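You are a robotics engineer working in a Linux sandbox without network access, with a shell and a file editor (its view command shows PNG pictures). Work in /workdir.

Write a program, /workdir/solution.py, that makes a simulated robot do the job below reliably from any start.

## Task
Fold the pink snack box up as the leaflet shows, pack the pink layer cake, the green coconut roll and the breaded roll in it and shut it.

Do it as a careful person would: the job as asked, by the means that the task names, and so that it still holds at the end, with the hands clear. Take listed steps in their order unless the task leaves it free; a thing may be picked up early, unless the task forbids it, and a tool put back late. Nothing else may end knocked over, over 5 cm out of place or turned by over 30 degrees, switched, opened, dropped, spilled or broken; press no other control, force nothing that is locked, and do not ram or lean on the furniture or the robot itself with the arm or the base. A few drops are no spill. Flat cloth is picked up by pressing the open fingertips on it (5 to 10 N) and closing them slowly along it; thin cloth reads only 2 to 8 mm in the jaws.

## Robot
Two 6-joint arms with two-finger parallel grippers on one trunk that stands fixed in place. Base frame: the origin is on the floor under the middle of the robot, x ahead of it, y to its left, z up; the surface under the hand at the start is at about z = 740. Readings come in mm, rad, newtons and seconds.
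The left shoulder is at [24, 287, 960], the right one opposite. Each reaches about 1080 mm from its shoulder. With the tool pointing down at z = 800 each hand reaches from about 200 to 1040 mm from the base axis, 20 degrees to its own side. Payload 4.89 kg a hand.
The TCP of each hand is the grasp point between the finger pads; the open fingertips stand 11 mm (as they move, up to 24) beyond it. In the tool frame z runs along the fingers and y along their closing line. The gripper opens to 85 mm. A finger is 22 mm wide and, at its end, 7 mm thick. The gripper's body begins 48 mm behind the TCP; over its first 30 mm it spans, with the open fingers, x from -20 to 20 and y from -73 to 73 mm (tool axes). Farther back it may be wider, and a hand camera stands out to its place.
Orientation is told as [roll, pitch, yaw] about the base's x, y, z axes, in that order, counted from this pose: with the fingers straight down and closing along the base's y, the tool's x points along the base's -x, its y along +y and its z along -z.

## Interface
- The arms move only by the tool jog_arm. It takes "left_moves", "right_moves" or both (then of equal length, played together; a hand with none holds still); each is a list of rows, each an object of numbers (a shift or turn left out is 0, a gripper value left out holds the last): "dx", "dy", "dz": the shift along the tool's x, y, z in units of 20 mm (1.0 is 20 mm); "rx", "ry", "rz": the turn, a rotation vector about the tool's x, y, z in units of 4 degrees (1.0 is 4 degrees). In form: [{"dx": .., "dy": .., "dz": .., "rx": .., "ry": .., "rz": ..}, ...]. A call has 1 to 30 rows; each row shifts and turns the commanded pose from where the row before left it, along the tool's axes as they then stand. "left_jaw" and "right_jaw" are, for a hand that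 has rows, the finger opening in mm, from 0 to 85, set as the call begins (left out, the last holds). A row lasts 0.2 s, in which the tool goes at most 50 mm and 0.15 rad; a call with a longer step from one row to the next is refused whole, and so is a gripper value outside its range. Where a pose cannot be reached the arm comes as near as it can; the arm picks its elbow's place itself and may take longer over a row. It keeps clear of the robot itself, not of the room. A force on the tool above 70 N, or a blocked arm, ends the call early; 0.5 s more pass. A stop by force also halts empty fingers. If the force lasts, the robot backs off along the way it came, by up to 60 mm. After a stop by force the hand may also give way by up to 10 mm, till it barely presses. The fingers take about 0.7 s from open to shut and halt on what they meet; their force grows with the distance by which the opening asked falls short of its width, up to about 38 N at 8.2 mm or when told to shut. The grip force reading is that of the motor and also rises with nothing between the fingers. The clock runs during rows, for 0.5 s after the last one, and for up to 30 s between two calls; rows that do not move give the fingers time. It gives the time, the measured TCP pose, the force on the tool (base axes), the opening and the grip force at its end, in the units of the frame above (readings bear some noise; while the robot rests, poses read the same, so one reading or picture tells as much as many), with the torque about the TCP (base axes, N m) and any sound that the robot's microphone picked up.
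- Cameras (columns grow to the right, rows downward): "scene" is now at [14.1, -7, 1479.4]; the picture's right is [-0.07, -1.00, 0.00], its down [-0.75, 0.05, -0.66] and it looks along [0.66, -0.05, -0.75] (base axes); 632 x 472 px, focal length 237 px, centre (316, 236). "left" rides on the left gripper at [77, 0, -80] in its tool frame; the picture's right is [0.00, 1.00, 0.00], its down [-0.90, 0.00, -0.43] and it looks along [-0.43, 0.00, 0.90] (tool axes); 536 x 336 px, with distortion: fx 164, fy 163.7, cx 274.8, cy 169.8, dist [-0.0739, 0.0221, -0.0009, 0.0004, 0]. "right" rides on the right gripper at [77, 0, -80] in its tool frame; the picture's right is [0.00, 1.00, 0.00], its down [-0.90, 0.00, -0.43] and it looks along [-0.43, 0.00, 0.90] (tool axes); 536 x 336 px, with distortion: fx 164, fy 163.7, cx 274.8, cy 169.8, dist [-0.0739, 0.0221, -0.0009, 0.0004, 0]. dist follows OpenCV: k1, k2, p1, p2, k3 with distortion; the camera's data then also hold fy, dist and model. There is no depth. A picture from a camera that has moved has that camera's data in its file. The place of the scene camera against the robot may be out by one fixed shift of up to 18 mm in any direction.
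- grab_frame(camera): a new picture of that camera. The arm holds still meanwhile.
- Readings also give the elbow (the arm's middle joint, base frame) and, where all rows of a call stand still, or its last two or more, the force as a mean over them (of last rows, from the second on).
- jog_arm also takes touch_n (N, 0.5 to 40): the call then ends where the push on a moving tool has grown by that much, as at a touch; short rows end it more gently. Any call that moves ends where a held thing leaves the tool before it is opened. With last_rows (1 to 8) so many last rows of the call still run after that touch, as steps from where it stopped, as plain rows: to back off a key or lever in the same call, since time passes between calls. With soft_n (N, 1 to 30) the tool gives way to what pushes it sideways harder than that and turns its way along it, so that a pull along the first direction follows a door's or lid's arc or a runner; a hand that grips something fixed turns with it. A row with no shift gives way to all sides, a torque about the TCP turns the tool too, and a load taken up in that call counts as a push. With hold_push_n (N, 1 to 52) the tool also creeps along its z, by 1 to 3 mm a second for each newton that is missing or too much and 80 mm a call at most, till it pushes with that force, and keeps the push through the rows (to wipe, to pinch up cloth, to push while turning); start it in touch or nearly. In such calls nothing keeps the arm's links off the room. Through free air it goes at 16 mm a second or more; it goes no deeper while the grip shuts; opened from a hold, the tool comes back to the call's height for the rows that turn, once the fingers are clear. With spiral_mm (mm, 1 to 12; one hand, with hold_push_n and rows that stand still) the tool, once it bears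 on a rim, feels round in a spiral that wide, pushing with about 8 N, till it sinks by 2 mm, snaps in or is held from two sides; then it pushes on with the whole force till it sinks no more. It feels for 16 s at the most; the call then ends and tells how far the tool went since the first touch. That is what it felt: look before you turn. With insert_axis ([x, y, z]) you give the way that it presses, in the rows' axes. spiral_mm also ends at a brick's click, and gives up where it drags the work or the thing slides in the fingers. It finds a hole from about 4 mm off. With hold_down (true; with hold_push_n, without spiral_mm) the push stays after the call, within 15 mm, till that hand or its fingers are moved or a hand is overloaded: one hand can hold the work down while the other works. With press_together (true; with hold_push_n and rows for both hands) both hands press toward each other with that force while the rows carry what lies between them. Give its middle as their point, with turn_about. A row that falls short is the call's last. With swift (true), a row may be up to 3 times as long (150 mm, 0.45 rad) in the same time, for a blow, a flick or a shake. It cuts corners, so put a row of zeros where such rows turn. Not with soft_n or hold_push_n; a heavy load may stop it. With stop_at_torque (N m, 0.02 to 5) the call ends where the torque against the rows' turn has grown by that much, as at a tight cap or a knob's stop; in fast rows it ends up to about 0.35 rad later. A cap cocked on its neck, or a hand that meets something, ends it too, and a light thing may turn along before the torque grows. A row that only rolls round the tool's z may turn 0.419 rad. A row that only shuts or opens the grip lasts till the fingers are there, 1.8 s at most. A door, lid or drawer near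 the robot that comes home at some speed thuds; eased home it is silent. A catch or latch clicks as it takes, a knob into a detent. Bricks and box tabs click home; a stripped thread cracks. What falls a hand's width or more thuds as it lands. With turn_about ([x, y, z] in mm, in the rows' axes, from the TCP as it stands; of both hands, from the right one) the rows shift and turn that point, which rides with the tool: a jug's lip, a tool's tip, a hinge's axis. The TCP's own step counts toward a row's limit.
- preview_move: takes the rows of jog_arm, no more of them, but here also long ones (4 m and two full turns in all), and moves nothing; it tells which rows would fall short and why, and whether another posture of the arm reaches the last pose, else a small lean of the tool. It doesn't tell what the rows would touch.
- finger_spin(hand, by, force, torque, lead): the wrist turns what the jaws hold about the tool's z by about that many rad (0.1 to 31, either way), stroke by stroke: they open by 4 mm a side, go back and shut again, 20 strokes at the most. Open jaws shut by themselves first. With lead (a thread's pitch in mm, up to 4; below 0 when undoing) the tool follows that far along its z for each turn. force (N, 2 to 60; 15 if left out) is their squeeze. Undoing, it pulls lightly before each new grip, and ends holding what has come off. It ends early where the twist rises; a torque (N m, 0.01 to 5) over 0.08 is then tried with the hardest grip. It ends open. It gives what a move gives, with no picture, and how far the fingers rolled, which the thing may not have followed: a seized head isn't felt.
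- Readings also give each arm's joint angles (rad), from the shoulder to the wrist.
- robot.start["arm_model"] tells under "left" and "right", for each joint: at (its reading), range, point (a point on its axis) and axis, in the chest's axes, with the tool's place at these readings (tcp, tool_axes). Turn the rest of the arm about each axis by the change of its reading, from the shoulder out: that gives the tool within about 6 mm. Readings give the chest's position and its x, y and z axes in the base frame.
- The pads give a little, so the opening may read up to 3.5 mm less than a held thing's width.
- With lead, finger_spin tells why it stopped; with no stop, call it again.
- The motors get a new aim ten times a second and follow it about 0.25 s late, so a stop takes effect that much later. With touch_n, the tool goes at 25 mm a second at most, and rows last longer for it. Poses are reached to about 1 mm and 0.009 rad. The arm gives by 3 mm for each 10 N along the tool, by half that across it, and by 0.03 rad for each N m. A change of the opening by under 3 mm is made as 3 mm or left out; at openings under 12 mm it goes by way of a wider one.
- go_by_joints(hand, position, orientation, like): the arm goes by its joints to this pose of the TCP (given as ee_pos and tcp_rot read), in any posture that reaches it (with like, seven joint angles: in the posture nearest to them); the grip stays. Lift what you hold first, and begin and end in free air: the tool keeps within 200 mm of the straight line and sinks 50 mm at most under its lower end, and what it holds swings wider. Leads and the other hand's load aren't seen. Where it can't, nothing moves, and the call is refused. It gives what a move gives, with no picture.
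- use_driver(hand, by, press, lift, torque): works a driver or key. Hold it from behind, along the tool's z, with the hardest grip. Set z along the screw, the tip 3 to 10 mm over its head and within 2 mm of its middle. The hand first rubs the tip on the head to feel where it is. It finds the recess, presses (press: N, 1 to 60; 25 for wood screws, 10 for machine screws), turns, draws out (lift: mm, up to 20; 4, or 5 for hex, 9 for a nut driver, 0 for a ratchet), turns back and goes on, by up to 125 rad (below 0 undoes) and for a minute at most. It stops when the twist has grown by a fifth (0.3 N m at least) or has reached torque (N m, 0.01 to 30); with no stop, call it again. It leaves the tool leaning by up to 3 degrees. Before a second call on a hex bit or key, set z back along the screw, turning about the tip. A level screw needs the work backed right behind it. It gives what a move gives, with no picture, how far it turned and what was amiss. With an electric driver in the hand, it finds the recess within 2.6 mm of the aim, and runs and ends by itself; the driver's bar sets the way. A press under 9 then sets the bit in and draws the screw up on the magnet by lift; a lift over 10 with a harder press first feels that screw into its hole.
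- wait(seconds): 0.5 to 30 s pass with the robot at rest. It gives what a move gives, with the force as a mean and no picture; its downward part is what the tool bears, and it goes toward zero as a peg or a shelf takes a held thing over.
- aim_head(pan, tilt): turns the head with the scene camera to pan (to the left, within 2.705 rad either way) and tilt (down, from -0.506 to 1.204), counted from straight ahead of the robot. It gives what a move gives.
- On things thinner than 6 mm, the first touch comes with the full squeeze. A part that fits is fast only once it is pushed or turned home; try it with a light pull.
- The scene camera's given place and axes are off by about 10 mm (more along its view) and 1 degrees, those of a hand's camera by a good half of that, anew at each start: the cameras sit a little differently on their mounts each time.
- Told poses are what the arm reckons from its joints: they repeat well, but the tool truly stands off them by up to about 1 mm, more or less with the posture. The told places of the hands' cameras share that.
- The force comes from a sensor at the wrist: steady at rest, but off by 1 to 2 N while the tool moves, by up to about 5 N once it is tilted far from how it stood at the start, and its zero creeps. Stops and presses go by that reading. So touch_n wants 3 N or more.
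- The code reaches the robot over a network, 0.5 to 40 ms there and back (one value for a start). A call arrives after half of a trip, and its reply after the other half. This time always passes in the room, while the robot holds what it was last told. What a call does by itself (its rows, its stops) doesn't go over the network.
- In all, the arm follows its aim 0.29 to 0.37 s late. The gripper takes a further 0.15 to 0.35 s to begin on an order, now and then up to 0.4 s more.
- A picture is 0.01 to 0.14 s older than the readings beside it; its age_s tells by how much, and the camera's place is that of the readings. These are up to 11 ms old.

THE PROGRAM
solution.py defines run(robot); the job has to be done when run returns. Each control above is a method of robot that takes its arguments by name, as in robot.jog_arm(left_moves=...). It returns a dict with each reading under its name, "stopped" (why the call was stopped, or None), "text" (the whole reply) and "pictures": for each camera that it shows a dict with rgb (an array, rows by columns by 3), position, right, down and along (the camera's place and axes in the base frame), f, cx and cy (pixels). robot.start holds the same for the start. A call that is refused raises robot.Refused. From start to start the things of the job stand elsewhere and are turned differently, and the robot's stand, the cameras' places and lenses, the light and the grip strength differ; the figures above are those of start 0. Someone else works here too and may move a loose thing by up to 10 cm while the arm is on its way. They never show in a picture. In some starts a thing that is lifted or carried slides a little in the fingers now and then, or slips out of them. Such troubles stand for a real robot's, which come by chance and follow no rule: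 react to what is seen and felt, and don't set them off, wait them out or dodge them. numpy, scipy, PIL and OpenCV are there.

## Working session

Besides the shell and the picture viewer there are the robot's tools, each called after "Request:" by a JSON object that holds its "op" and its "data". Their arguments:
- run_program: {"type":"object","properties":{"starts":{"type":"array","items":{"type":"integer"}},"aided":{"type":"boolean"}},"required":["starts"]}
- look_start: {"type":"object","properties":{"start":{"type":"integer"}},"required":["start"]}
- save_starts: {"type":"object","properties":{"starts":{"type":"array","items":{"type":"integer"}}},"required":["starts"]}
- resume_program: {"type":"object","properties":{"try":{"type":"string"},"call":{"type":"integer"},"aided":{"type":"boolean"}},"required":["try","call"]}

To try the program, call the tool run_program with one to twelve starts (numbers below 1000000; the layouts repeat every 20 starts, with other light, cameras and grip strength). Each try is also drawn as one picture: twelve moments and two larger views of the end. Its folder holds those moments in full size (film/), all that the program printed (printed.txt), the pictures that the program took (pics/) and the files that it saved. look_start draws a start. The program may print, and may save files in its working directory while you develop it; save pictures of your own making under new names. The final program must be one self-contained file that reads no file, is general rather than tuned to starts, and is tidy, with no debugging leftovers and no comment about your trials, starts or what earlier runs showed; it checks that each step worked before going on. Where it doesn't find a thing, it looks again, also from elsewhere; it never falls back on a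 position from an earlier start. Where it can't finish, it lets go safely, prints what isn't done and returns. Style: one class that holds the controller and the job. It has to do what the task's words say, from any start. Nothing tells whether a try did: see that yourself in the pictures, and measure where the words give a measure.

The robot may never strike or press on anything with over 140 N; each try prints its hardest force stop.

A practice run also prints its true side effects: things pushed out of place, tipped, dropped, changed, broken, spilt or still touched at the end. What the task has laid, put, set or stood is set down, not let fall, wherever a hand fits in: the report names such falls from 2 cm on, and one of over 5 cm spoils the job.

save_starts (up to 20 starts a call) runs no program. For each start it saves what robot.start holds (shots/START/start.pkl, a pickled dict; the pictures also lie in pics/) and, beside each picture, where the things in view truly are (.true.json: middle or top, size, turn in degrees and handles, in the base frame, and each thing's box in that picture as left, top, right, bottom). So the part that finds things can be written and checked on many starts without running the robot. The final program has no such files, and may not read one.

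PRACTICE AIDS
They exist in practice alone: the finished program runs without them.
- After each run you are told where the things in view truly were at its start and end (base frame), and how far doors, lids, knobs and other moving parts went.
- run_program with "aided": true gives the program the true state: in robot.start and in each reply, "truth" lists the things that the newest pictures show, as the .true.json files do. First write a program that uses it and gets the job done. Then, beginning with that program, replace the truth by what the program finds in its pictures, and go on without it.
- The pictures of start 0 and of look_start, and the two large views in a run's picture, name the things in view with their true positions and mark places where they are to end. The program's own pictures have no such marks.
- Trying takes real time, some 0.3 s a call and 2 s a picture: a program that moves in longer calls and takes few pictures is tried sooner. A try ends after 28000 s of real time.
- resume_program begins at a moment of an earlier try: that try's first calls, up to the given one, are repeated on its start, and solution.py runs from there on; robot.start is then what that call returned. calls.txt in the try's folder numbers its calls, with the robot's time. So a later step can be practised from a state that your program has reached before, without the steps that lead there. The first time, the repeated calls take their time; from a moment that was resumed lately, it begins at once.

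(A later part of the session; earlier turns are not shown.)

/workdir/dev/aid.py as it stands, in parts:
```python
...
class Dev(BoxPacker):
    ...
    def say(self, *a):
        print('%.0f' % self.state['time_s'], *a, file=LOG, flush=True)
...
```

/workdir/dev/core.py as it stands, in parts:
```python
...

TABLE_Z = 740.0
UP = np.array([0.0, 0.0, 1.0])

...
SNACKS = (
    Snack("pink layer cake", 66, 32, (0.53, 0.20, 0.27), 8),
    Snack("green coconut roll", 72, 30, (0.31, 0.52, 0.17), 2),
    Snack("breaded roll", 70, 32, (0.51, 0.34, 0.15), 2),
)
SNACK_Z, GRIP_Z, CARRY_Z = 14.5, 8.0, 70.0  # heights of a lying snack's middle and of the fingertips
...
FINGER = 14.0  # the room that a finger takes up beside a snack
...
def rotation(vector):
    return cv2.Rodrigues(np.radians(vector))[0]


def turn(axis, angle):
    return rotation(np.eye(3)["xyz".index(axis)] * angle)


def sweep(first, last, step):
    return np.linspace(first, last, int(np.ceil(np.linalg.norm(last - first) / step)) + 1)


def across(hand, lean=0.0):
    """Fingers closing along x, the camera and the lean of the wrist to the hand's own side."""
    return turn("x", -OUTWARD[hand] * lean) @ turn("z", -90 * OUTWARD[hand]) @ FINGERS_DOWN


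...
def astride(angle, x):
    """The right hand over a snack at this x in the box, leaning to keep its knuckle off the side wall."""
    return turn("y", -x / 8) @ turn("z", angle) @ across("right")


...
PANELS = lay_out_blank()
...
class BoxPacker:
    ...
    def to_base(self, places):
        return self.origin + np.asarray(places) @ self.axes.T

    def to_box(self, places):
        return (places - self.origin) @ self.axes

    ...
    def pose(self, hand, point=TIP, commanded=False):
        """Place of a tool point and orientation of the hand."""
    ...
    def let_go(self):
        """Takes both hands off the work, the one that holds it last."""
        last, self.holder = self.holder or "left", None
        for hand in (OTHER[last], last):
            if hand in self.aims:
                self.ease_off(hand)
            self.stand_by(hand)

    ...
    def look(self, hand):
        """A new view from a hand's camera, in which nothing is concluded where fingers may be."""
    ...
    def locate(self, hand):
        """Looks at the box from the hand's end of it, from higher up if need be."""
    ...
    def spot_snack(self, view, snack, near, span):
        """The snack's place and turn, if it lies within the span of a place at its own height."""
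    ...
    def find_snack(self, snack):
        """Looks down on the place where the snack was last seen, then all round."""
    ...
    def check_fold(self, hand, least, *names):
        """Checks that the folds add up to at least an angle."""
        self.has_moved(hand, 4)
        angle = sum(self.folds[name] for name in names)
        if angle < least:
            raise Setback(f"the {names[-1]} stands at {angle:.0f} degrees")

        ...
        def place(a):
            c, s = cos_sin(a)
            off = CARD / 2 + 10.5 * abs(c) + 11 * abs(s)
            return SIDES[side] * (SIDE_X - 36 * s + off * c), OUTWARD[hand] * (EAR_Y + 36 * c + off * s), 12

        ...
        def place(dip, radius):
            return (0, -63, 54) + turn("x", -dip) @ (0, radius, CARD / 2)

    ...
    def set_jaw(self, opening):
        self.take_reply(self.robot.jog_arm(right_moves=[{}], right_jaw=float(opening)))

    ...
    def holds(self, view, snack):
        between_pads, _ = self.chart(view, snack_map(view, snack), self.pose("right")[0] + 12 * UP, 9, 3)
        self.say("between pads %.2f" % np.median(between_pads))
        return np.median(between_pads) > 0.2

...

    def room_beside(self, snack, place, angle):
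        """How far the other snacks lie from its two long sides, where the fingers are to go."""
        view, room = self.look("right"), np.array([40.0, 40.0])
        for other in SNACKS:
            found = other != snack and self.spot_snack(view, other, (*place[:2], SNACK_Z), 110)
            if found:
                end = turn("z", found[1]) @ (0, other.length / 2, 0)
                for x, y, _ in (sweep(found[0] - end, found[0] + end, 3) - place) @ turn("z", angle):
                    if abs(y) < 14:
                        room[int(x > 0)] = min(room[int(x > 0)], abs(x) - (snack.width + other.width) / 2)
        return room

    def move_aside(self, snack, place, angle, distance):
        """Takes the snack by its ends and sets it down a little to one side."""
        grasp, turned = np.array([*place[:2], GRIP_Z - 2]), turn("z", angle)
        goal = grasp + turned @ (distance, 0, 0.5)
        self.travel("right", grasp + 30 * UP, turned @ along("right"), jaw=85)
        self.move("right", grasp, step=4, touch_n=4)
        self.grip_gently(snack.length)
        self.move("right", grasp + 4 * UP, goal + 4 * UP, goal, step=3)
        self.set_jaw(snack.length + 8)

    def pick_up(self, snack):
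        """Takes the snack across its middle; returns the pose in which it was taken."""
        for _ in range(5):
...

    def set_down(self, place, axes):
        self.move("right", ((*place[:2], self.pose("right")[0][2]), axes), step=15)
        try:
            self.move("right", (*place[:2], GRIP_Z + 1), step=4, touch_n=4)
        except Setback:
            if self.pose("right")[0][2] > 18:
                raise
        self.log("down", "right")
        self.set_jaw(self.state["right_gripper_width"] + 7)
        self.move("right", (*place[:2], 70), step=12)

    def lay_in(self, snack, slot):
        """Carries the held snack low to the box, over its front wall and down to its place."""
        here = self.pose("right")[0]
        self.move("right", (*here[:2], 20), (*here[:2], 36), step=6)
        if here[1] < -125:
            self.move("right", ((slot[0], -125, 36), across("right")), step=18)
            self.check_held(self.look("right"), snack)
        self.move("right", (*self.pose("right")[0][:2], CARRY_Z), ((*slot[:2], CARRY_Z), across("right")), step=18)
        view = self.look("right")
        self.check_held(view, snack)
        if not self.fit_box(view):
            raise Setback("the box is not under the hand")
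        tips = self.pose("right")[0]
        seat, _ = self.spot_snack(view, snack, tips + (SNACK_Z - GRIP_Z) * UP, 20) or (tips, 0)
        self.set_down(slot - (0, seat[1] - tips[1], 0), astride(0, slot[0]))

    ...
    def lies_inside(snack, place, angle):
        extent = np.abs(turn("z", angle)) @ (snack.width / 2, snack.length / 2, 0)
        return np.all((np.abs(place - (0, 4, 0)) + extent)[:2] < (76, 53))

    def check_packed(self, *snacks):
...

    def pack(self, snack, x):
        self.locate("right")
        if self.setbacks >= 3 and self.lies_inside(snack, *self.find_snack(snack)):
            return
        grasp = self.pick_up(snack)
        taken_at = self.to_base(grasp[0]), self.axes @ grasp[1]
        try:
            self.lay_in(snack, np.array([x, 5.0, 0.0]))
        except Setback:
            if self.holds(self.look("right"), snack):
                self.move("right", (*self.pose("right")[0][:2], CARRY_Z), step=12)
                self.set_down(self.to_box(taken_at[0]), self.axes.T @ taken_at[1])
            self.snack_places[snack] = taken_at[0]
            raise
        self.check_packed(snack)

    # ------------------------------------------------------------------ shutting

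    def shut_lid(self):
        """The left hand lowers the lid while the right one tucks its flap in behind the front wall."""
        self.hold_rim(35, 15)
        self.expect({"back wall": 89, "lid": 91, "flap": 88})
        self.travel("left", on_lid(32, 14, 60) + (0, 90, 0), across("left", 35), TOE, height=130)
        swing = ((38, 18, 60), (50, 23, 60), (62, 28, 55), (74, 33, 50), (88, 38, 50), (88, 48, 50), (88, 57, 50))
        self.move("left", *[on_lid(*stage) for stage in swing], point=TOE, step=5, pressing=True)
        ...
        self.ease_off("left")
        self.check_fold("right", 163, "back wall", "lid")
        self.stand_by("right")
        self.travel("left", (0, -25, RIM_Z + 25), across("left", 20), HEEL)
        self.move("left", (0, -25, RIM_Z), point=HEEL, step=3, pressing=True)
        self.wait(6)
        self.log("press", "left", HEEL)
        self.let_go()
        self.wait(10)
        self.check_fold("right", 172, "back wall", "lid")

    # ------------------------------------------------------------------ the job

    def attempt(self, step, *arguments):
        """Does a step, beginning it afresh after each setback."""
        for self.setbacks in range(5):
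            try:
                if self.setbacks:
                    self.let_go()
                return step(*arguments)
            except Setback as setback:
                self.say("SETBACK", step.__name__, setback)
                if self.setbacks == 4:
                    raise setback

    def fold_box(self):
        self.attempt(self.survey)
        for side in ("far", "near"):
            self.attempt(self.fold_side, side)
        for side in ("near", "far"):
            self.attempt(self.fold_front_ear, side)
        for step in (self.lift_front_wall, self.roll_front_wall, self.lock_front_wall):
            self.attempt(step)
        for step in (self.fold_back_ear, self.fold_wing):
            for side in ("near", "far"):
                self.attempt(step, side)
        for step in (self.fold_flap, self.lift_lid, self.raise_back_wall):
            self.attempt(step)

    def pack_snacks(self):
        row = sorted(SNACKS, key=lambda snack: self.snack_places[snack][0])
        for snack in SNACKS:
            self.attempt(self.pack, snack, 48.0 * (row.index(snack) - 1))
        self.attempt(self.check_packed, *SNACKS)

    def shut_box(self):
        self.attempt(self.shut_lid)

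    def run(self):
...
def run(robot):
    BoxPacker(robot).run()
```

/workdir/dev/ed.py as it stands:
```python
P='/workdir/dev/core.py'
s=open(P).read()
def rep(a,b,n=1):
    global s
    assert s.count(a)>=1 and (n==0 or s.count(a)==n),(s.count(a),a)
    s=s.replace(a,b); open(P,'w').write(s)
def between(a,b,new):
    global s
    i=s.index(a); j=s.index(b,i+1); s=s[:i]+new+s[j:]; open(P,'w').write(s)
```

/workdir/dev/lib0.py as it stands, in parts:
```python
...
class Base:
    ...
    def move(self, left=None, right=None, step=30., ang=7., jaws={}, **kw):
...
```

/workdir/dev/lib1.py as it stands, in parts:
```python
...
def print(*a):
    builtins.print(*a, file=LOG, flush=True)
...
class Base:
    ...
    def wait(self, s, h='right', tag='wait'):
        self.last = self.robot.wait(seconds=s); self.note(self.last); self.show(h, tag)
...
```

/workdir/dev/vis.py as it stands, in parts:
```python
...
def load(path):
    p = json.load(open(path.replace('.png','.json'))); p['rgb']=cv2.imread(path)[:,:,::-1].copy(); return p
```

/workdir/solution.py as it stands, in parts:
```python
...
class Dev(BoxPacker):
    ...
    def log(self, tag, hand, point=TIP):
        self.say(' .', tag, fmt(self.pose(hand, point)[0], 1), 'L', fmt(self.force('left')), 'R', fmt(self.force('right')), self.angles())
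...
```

View /workdir/v/leaf.png

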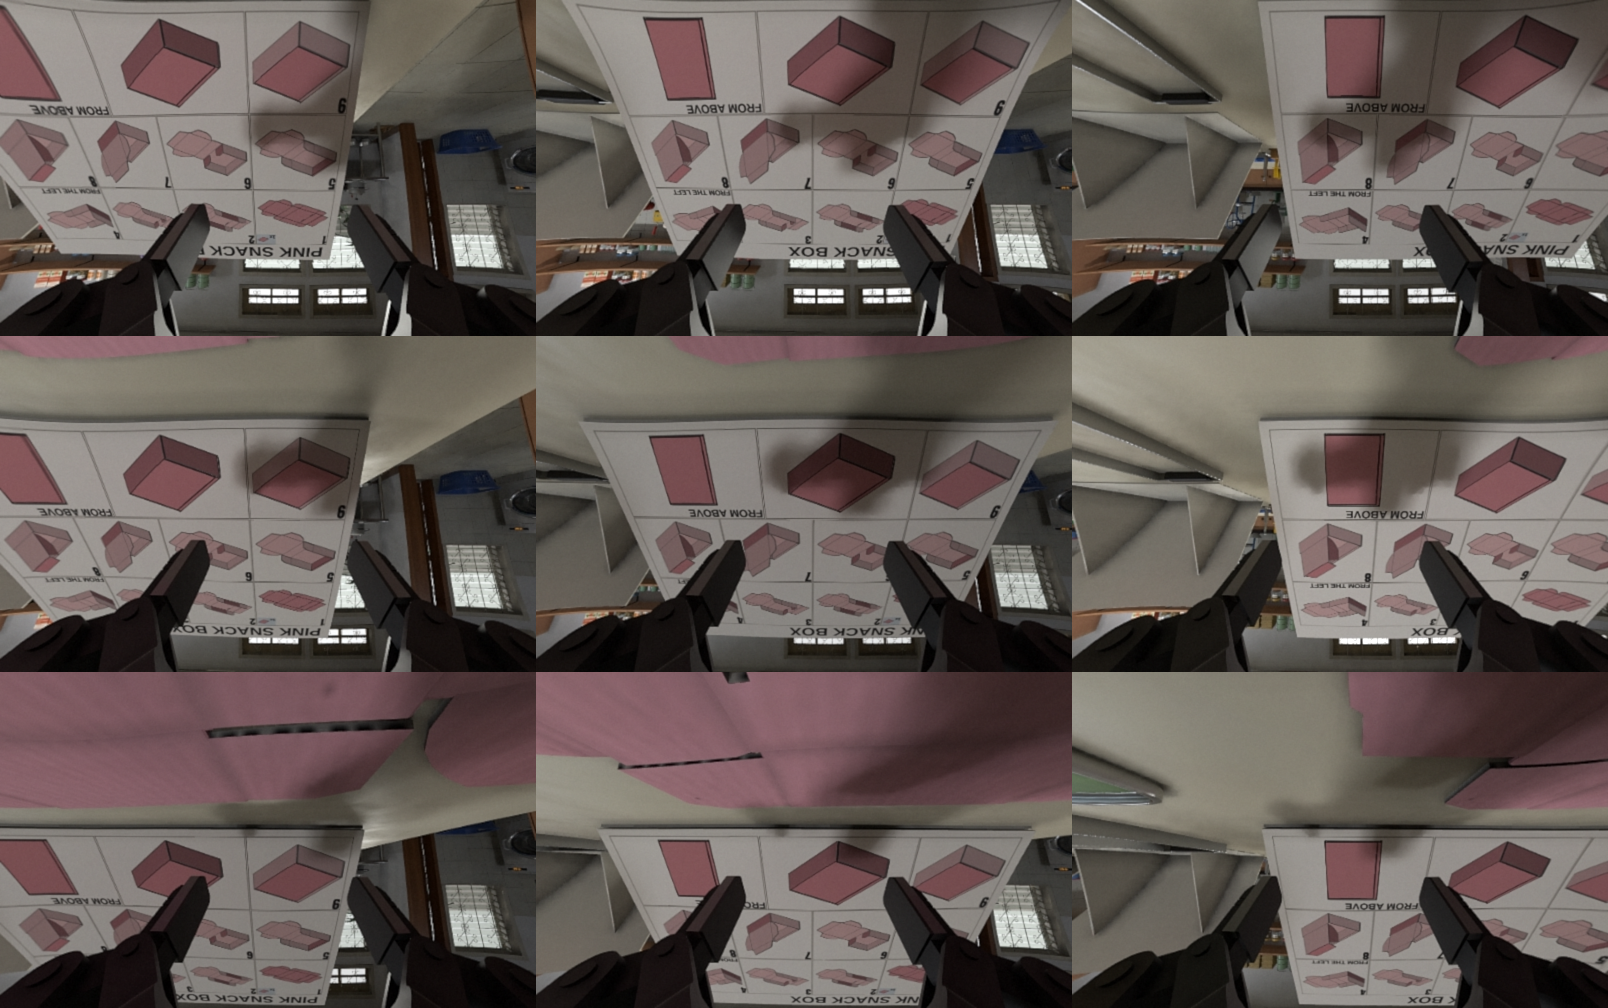

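```bash
cd /workdir/dev; python3 - <<'E'
from ed import *
between("    def room_beside(self, snack, place, angle):","    def move_aside(",'''    def room_beside(self, snack, place, angle):
        """How far the box and the other snacks lie from its two long sides, where the fingers are to go."""
        view, obstacles = self.look("right"), [(PANELS["floor"].outline, FINGER)]
        for other in SNACKS:
            found = other != snack and self.spot_snack(view, other, (*place[:2], SNACK_Z), 110)
            if found:
                end = turn("z", found[1]) @ (0, other.length / 2, 0)
                obstacles.append((sweep(found[0] - end, found[0] + end, 3), other.width / 2))
        room = np.array([40.0, 40.0])
        for points, reach in obstacles:
            for x, y, _ in (points - place) @ turn("z", angle):
                if abs(y) < 14:
                    room[int(x > 0)] = min(room[int(x > 0)], abs(x) - reach - snack.width / 2)
        return room

''')
rep('''        self.wait(10)
        self.check_fold("right", 172, "back wall", "lid")
''','''        self.wait(10)
        self.check_fold("right", 172, "back wall", "lid")
        self.let_go()
''')
E
cd ..; dev/rs 062_start109 310 <<'E'
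plan = {SNACKS[0]: ['table'], SNACKS[1]: ['wall'], SNACKS[2]: ['slot']}
lay = b.lay_in
def lay_in(snack, slot):
    if plan[snack]:
        where = plan[snack].pop()
        here = b.pose('right')[0]
        b.move('right', (*here[:2], 36), step=6)
        if where == 'table':
            b.move('right', ((slot[0] + 10, -100, 36), turn('z', 80) @ across('right')), step=15) if False else b.move('right', ((slot[0] + 10, -150, 36), turn('z', 40) @ across('right')), step=15)
        else:
            b.move('right', (slot[0], -130, 36), (slot[0], -130, 70), (slot[0], -50 if where == 'wall' else -10, 70), step=18)
        w = b.state['right_gripper_width']; b.set_jaw(w + 8); b.wait(1); b.set_jaw(w)
        b.say('LET FALL', where)
    return lay(snack, slot)
b.lay_in = lay_in
b.pack_snacks()
b.shut_box()
E
```

```text
(no output)
```

Request:
{"op": "resume_program", "data": {"try": "062_start109", "call": 310, "aided": true}}

```text
start 109: the program ran to its end; ended at 1032 s after 259 calls; force stops 0; side effects: none; picture: runs/067_start109/film.png
truly, at the start (base frame, mm): pink snack box middle [652.0, 59.0, 741.0], turned 8.0 degrees; pink layer cake middle [561.0, -241.0, 754.0], turned -92.0 degrees; pink snack box inside top [652.0, 61.0, 743.0], turned 8.0 degrees; green coconut roll middle [636.0, -238.0, 755.0], turned -88.0 degrees; breaded roll middle [711.0, -236.0, 755.0], turned -84.0 degrees; pink snack box back wall middle [639.0, 150.0, 741.0], turned to -0.0 degrees (shut 90.0, open 0.0); pink snack box left side middle [542.0, 43.0, 741.0], turned to -0.0 degrees (shut 90.0, open 0.0); pink snack box front wall middle [665.0, -32.0, 741.0], turned to -0.0 degrees (shut 90.0, open 0.0); pink snack box left back ear middle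 [528.0, 133.0, 741.0], turned to 0.0 degrees (shut 90.0, open 0.0); pink snack box right side middle [763.0, 75.0, 741.0], turned to -0.0 degrees (shut 90.0, open 0.0); pink snack box right back ear middle [749.0, 165.0, 741.0], turned to 0.0 degrees (shut 90.0, open 0.0); pink snack box wall top middle [669.0, -60.0, 741.0], turned to -0.0 degrees (shut 90.0, open 0.0); pink snack box lid middle [626.0, 235.0, 741.0], turned to -0.0 degrees (shut 90.0, open 0.0); pink snack box left front ear middle [555.0, -49.0, 741.0], turned to -0.0 degrees (shut 90.0, open 0.0); pink snack box right front ear middle [776.0, -16.0, 741.0], turned to -0.0 degrees (shut 90.0, open 0.0); pink snack box inner wall middle [674.0, -88.0, 741.0], turned to -0.0 degrees (shut 90.0, open 0.0)
truly, at the end (base frame, mm): pink snack box wall top middle [600.0, -26.0, 791.0], turned to 94.7 degrees (shut 90.0, open 0.0); pink snack box front wall middle [600.0, -29.0, 767.0], turned to 89.5 degrees (shut 90.0, open 0.0); pink snack box lid flap middle [600.0, -17.0, 771.0], turned to 87.3 degrees (shut 90.0, open 0.0); pink snack box inner wall middle [600.0, -22.0, 766.0], turned to 84.5 degrees (shut 90.0, open 0.0); steel cake dish middle [636.0, -238.0, 744.0], turned -88.0 degrees; pink snack box lid middle [599.0, 45.0, 792.0], turned to 92.3 degrees (shut 90.0, open 0.0); pink snack box right side middle [686.0, 38.0, 767.0], turned to 89.8 degrees (shut 90.0, open 0.0); pink snack box left side middle [513.0, 37.0, 767.0], turned to 89.9 degrees (shut 90.0, open 0.0); leaflet middle [924.0, 40.0, 873.0], turned -90.0 degrees; square bamboo tray middle [638.0, -480.0, 751.0], turned -90.0 degrees; carrier handle middle [881.0, -370.0, 748.0], turned -90.0 degrees
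truly, parts that move: pink snack box back wall turns from 90 (shut) to 0 (open) degrees: -0 at the start, -0 to 90.7 on the way, 87 at the end; pink snack box left side turns from 90 (shut) to 0 (open) degrees: -0 at the start, -0.1 to 150.6 on the way, 89.9 at the end; pink snack box front wall turns from 90 (shut) to 0 (open) degrees: -0 at the start, -0 to 90.6 on the way, 89.5 at the end; pink snack box left back ear turns from 90 (shut) to 0 (open) degrees: 0 at the start, -44.1 to 161.7 on the way, 89.4 at the end; pink snack box right side turns from 90 (shut) to 0 (open) degrees: -0 at the start, -0 to 147.1 on the way, 89.8 at the end; pink snack box right back ear turns from 90 (shut) to 0 (open) degrees: 0 at the start, -29.2 to 162.1 on the way, 89.4 at the end; pink snack box wall top turns from 90 (shut) to 0 (open) degrees: -0 at the start, -0 to 98 on the way, 94.7 at the end; pink snack box lid turns from 90 (shut) to 0 (open) degrees: -0 at the start, -0 to 92.3 on the way, 92.3 at the end
```

```bash
cd /workdir; dev/pr 1 110 | grep -vE " fit | none | \. (swung|low|push|lower|lean) " | sed 's/the force on the tool changed.*/touch/'
```

```text
/workdir/runs/067_start109
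657 == pack pink layer cake -48.0 call 310
661 snack 2 pink -42,-277,-1 true -41,-276,14,-3 c0.96
661 snack 3 green 35,-275,2 true 34,-274,15,1 c0.57
661 room [40. 40.]
664 snack 4 pink -12,-281,-4 true -11,-283,14,-4 c0.85
667 snack 5 pink -12,-283,-4 true -11,-283,14,-4 c1.02
667 snack 6 green 35,-275,-1 true 34,-274,15,1 c0.59
667 snack 6 bread 98,-242,32 true 109,-273,15,5 c0.40
667 room [40. 15.3]
691 grip 65.0 65.2 0.82
699 snack 7 pink -22,-283,-4 true -22,-282,14,-4 c0.93
699 snack 8 green 35,-275,-1 true 34,-274,15,1 c0.58
699 snack 8 bread 88,-240,50 true 109,-273,15,5 c0.26
699 room [40. 25.7]
702 snack 9 pink -22,-281,-4 true -22,-282,14,-4 c0.96
712 grip 31.0 31.2 0.82
721 LET FALL table
724 between pads 0.00
724 between pads 0.00
724 SETBACK pack the pink layer cake is not in the fingers
732 snack 13 pink -36,-154,35 true -36,-153,10,36 c0.82
732 snack 14 green 36,-263,2 true 35,-274,15,2 c0.50
732 room [40. 40.]
735 snack 15 pink -36,-154,35 true -36,-153,10,36 c0.74
747 grip 30.7 30.8 1.07
751 between pads 0.58
754 between pads 0.63
754 snack 17 pink -47,4,-4 true -47,5,72,-1 c0.61
759 . down -47.6,3.8,10.1 L -0,-0,0 R 1,0,2 FW=90 WT=94 IW=86 BW=44 FS=90 FFE=90 FBE=95 NS=90 NFE=90 NBE=95 N
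764 snack 18 pink -48,9,-1 true -46,8,13,0 c0.82
764 == pack green coconut roll 0.0 call 394
770 snack 20 green 33,-275,2 true 33,-274,15,1 c0.57
770 snack 21 bread 109,-273,8 true 108,-273,15,5 c0.92
770 room [40. 40.]
773 snack 22 green 33,-274,-1 true 33,-274,15,1 c0.60
783 grip 29.0 28.8 0.97
793 LET FALL wall
798 TEXT ['stopped in row 5 (right hand): the held thing left the tool; the commanded pose is now the measured
798 between pads 0.42
807 . down 33.4,-272.8,9.2 L -0,-1,-0 R 1,1,-0 LID=23 FLA=61 FWG=95 (599,38,1)
810 SETBACK pack stopped in row 5 (right hand): the held thing left the tool; the commanded pose is now the me
821 snack 27 green 19,9,-22 true 22,14,14,-30 c0.60
821 snack 28 pink -42,8,-13 true -46,6,13,1 c0.88
821 room [27.1 38.9]
824 snack 29 green 22,15,-37 true 22,14,14,-30 c0.54
827 snack 30 green 22,15,-37 true 22,14,14,-30 c0.55
827 snack 31 pink -48,8,-1 true -46,6,13,1 c0.88
827 room [38.2 40. ]
831 snack 32 green 22,15,-37 true 22,14,14,-30 c0.54
843 grip 29.0 29.2 0.48
847 between pads 0.42
847 snack 33 green 2,-0,-1 true 1,2,73,1 c0.44
852 . down 0.7,9.5,9.7 L -0,-0,-1 R 0,1,1 (599,38,0)
858 snack 34 green 0,9,-1 true 1,9,14,1 c0.51
858 == pack breaded roll 48.0 call 461
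863 snack 36 bread 111,-274,8 true 111,-275,15,6 c0.87
863 room [40. 40.]
866 snack 38 bread 109,-273,8 true 111,-275,15,6 c0.92
876 grip 31.0 31.5 0.95
886 LET FALL slot
891 between pads 0.00
891 between pads 0.00
891 SETBACK pack the breaded roll is not in the fingers
904 snack 44 bread 46,-6,17 true 48,-10,14,9 c0.68
904 snack 45 pink -43,8,-13 true -47,6,13,1 c0.82
904 snack 45 green 0,10,-1 true 1,8,14,1 c0.62
904 room [14. 8.1]
906 snack 46 bread 48,-9,11 true 48,-10,14,9 c0.67
919 grip 30.7 30.0 2.03
922 between pads 0.64
922 snack 47 bread 49,1,-4 true 49,3,73,-0 c0.67
927 TEXT ['stopped in row 16 (right hand): the held thing left the tool; the commanded pose is now the measure
927 . down 48.3,8,10.3 L -0,-0,-1 R 0,1,2 
933 snack 48 bread 48,10,-1 true 48,9,14,-0 c0.78
933 == check_packed pink layer cake green coconut roll breaded roll call 518
934 snack 49 pink -48,9,2 true -47,7,13,0 c0.78
934 snack 49 green -3,9,-1 true -2,9,14,-2 c0.51
934 snack 49 bread 48,10,-1 true 48,9,14,-1 c0.72
934 == shut_lid call 520
984 . shut 1.4,46,56.1 L -2,2,7 R -1,-3,2 LID=84 FBE=89 NBE=89
991 . free 1.5,45.2,55.0 L -1,-0,4 R -0,1,0 LID=87 FLA=91
1010 . press 0.5,-25.3,53.1 L -0,-1,-0 R 0,1,1 LID=92 FLA=87
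```

```bash
cd /workdir/dev; python3 - <<'E'
from ed import *
rep('''        self.move("right", grasp + 4 * UP, goal + 4 * UP, goal, step=3)
        self.set_jaw(snack.length + 8)
''','''        try:
            self.move("right", grasp + 4 * UP, goal + 4 * UP, goal, step=3)
        finally:
            self.set_jaw(snack.length + 8)
''')
between("    def set_down(self, place, axes):","    def lay_in(",'''    def set_down(self, place, axes, highest):
        """Lowers the snack till it rests and lets it go, unless it is stopped above the highest level."""
        self.move("right", ((*place[:2], self.pose("right")[0][2]), axes), step=15)
        try:
            self.move("right", (*place[:2], GRIP_Z + 1), step=4, touch_n=4)
        except Setback:
            if self.pose("right")[0][2] > highest:
                raise
        self.log("down", "right")
        self.set_jaw(self.state["right_gripper_width"] + 7)
        self.move("right", (*place[:2], CARRY_Z), step=12)

''')
rep("astride(0, slot[0]))","astride(0, slot[0]), GRIP_Z + 10)")
between("    def pack(self, snack, x):","    # ------------------------------------------------------------------ shutting",'''    def pack(self, snack, x):
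        """Lays the snack in at this x. If that fails with the snack still in hand, it is put back."""
        self.locate("right")
        if self.setbacks >= 3 and self.lies_inside(snack, *self.find_snack(snack)):
            return
        place, axes = self.pick_up(snack)
        place, axes = self.to_base(place), self.axes @ axes
        try:
            self.lay_in(snack, np.array([x, 5.0, 0.0]))
        except Setback:
            if self.holds(self.look("right"), snack):
                self.move("right", (*self.pose("right")[0][:2], CARRY_Z), step=12)
                self.set_down(self.to_box(place), self.axes.T @ axes, CARRY_Z)
            self.snack_places[snack] = place
            raise
        self.check_packed(snack)

''')
between("    def attempt(self, step, *arguments):","    def fold_box(",'''    def attempt(self, step, *arguments):
        """Does a step, beginning it afresh after each setback."""
        self.setbacks = 0
        while True:
            try:
                if self.setbacks:
                    self.let_go()
                return step(*arguments)
            except Setback as setback:
                self.say("SETBACK", step.__name__, setback)
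                self.setbacks += 1
                if self.setbacks == ATTEMPTS:
                    raise

''')
rep('''TABLE_Z = 740.0
''','''ATTEMPTS = 5  # at each step
TABLE_Z = 740.0
''')
E
cat > final <<'E'
#!/bin/bash
cd /workdir
grep -vE '^\s*self\.(log|say)\(|^\s*self\.(contrast|merits) =' dev/core.py | python3 -c "
import sys
s=sys.stdin.read()
s=s.replace('''            except Setback as setback:
                self.setbacks += 1''','''            except Setback:
                self.setbacks += 1''')
open('solution.py','w').write(s)"
python3 -m py_compile solution.py; grep -nE 'self\.(log|say)|open\(|pickle|truth' solution.py; awk 'length>120{print FILENAME": "FNR": "length}' solution.py; wc -l solution.py
E
chmod +x final; ./final; python3 -m pyflakes ../solution.py 2>&1 | head -3
cat > /tmp/fuzz.py <<'E'
import sys,pickle,numpy as np,time
sys.path.insert(0,'/workdir'); import solution as S
from scipy.spatial.transform import Rotation as R
st=pickle.load(open('/workdir/shots/0/start.pkl','rb'))
class Rob:
    class Refused(Exception): pass
    def __init__(s,mode): s.start=st; s.s=dict(st,stopped=None,text=''); s.mode=mode; s.n=0
    def jog_arm(s,**k):
        s.n+=1; s.s=dict(s.s)
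        for h in ('left','right'):
            p=np.array(s.s[h+'_ee_pos'],float); A=R.from_euler('xyz',s.s[h+'_tcp_rot']).as_matrix()@S.FINGERS_DOWN
            for r in k.get(h+'_moves',[]):
                p=p+A@np.array([r.get(c,0) for c in ('dx','dy','dz')])*20; A=A@S.rotation(np.array([r.get(c,0.) for c in ('rx','ry','rz')])*4)
            s.s[h+'_ee_pos']=p; s.s[h+'_tcp_rot']=R.from_matrix(A@S.FINGERS_DOWN).as_euler('xyz')
            if h+'_jaw' in k: s.s[h+'_gripper_width']=k[h+'_jaw']
        return s.s
    def wait(s,seconds): return s.s
    def grab_frame(s,camera):
        p=np.array(s.s[camera+'_ee_pos']); A=R.from_euler('xyz',s.s[camera+'_tcp_rot']).as_matrix()@S.FINGERS_DOWN
        pic=dict(st['pictures'][camera]); sh=np.shape(pic['rgb'])
        pic['rgb']={'black':np.zeros(sh),'pink':np.zeros(sh)+(148,105,109),'noise':np.random.randint(0,255,sh),'still':pic['rgb']}[s.mode].astype(np.uint8)
        pic.update(position=p+A@(77,0,-80),right=A@(0,1,0),down=A@(-.9,0,-.43),along=A@(-.43,0,.9))
        return {'pictures':{camera:pic}}
for m in ('black','pink','noise','still'):
    r=Rob(m); t=time.time(); S.run(r)
    b=S.BoxPacker(r); b.spot=np.array([600.,20,0])
    for f in (lambda:b.locate('right'),lambda:b.pick_up(S.SNACKS[0]),lambda:b.check_packed(*S.SNACKS)):
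        try: f(); print('  passed')
        except S.Setback as e: print('  ',e)
    print(m,r.n,'%.0f s'%(time.time()-t))
E
python3 /tmp/fuzz.py
```

```text
1030 solution.py
python3.13: No module named pyflakes
Not done: folding the box, packing it, shutting it (the flat box is not to be seen).
   the box is not to be seen
   the pink layer cake is not to be seen
   the pink layer cake is not to be seen
black 55 16 s
Not done: folding the box, packing it, shutting it (the views of the flat box do not agree).
   the box is not to be seen
   the pink layer cake is not to be seen
   the pink layer cake is not to be seen
pink 75 16 s
Not done: folding the box, packing it, shutting it (the flat box is not to be seen).
   the box is not to be seen
   the pink layer cake is not to be seen
   the pink layer cake is not to be seen
noise 55 16 s
Not done: folding the box, packing it, shutting it (the views of the flat box do not agree).
   the box is not to be seen
   the fingers met nothing
   the pink layer cake does not lie well inside the box
still 93 8 s
```

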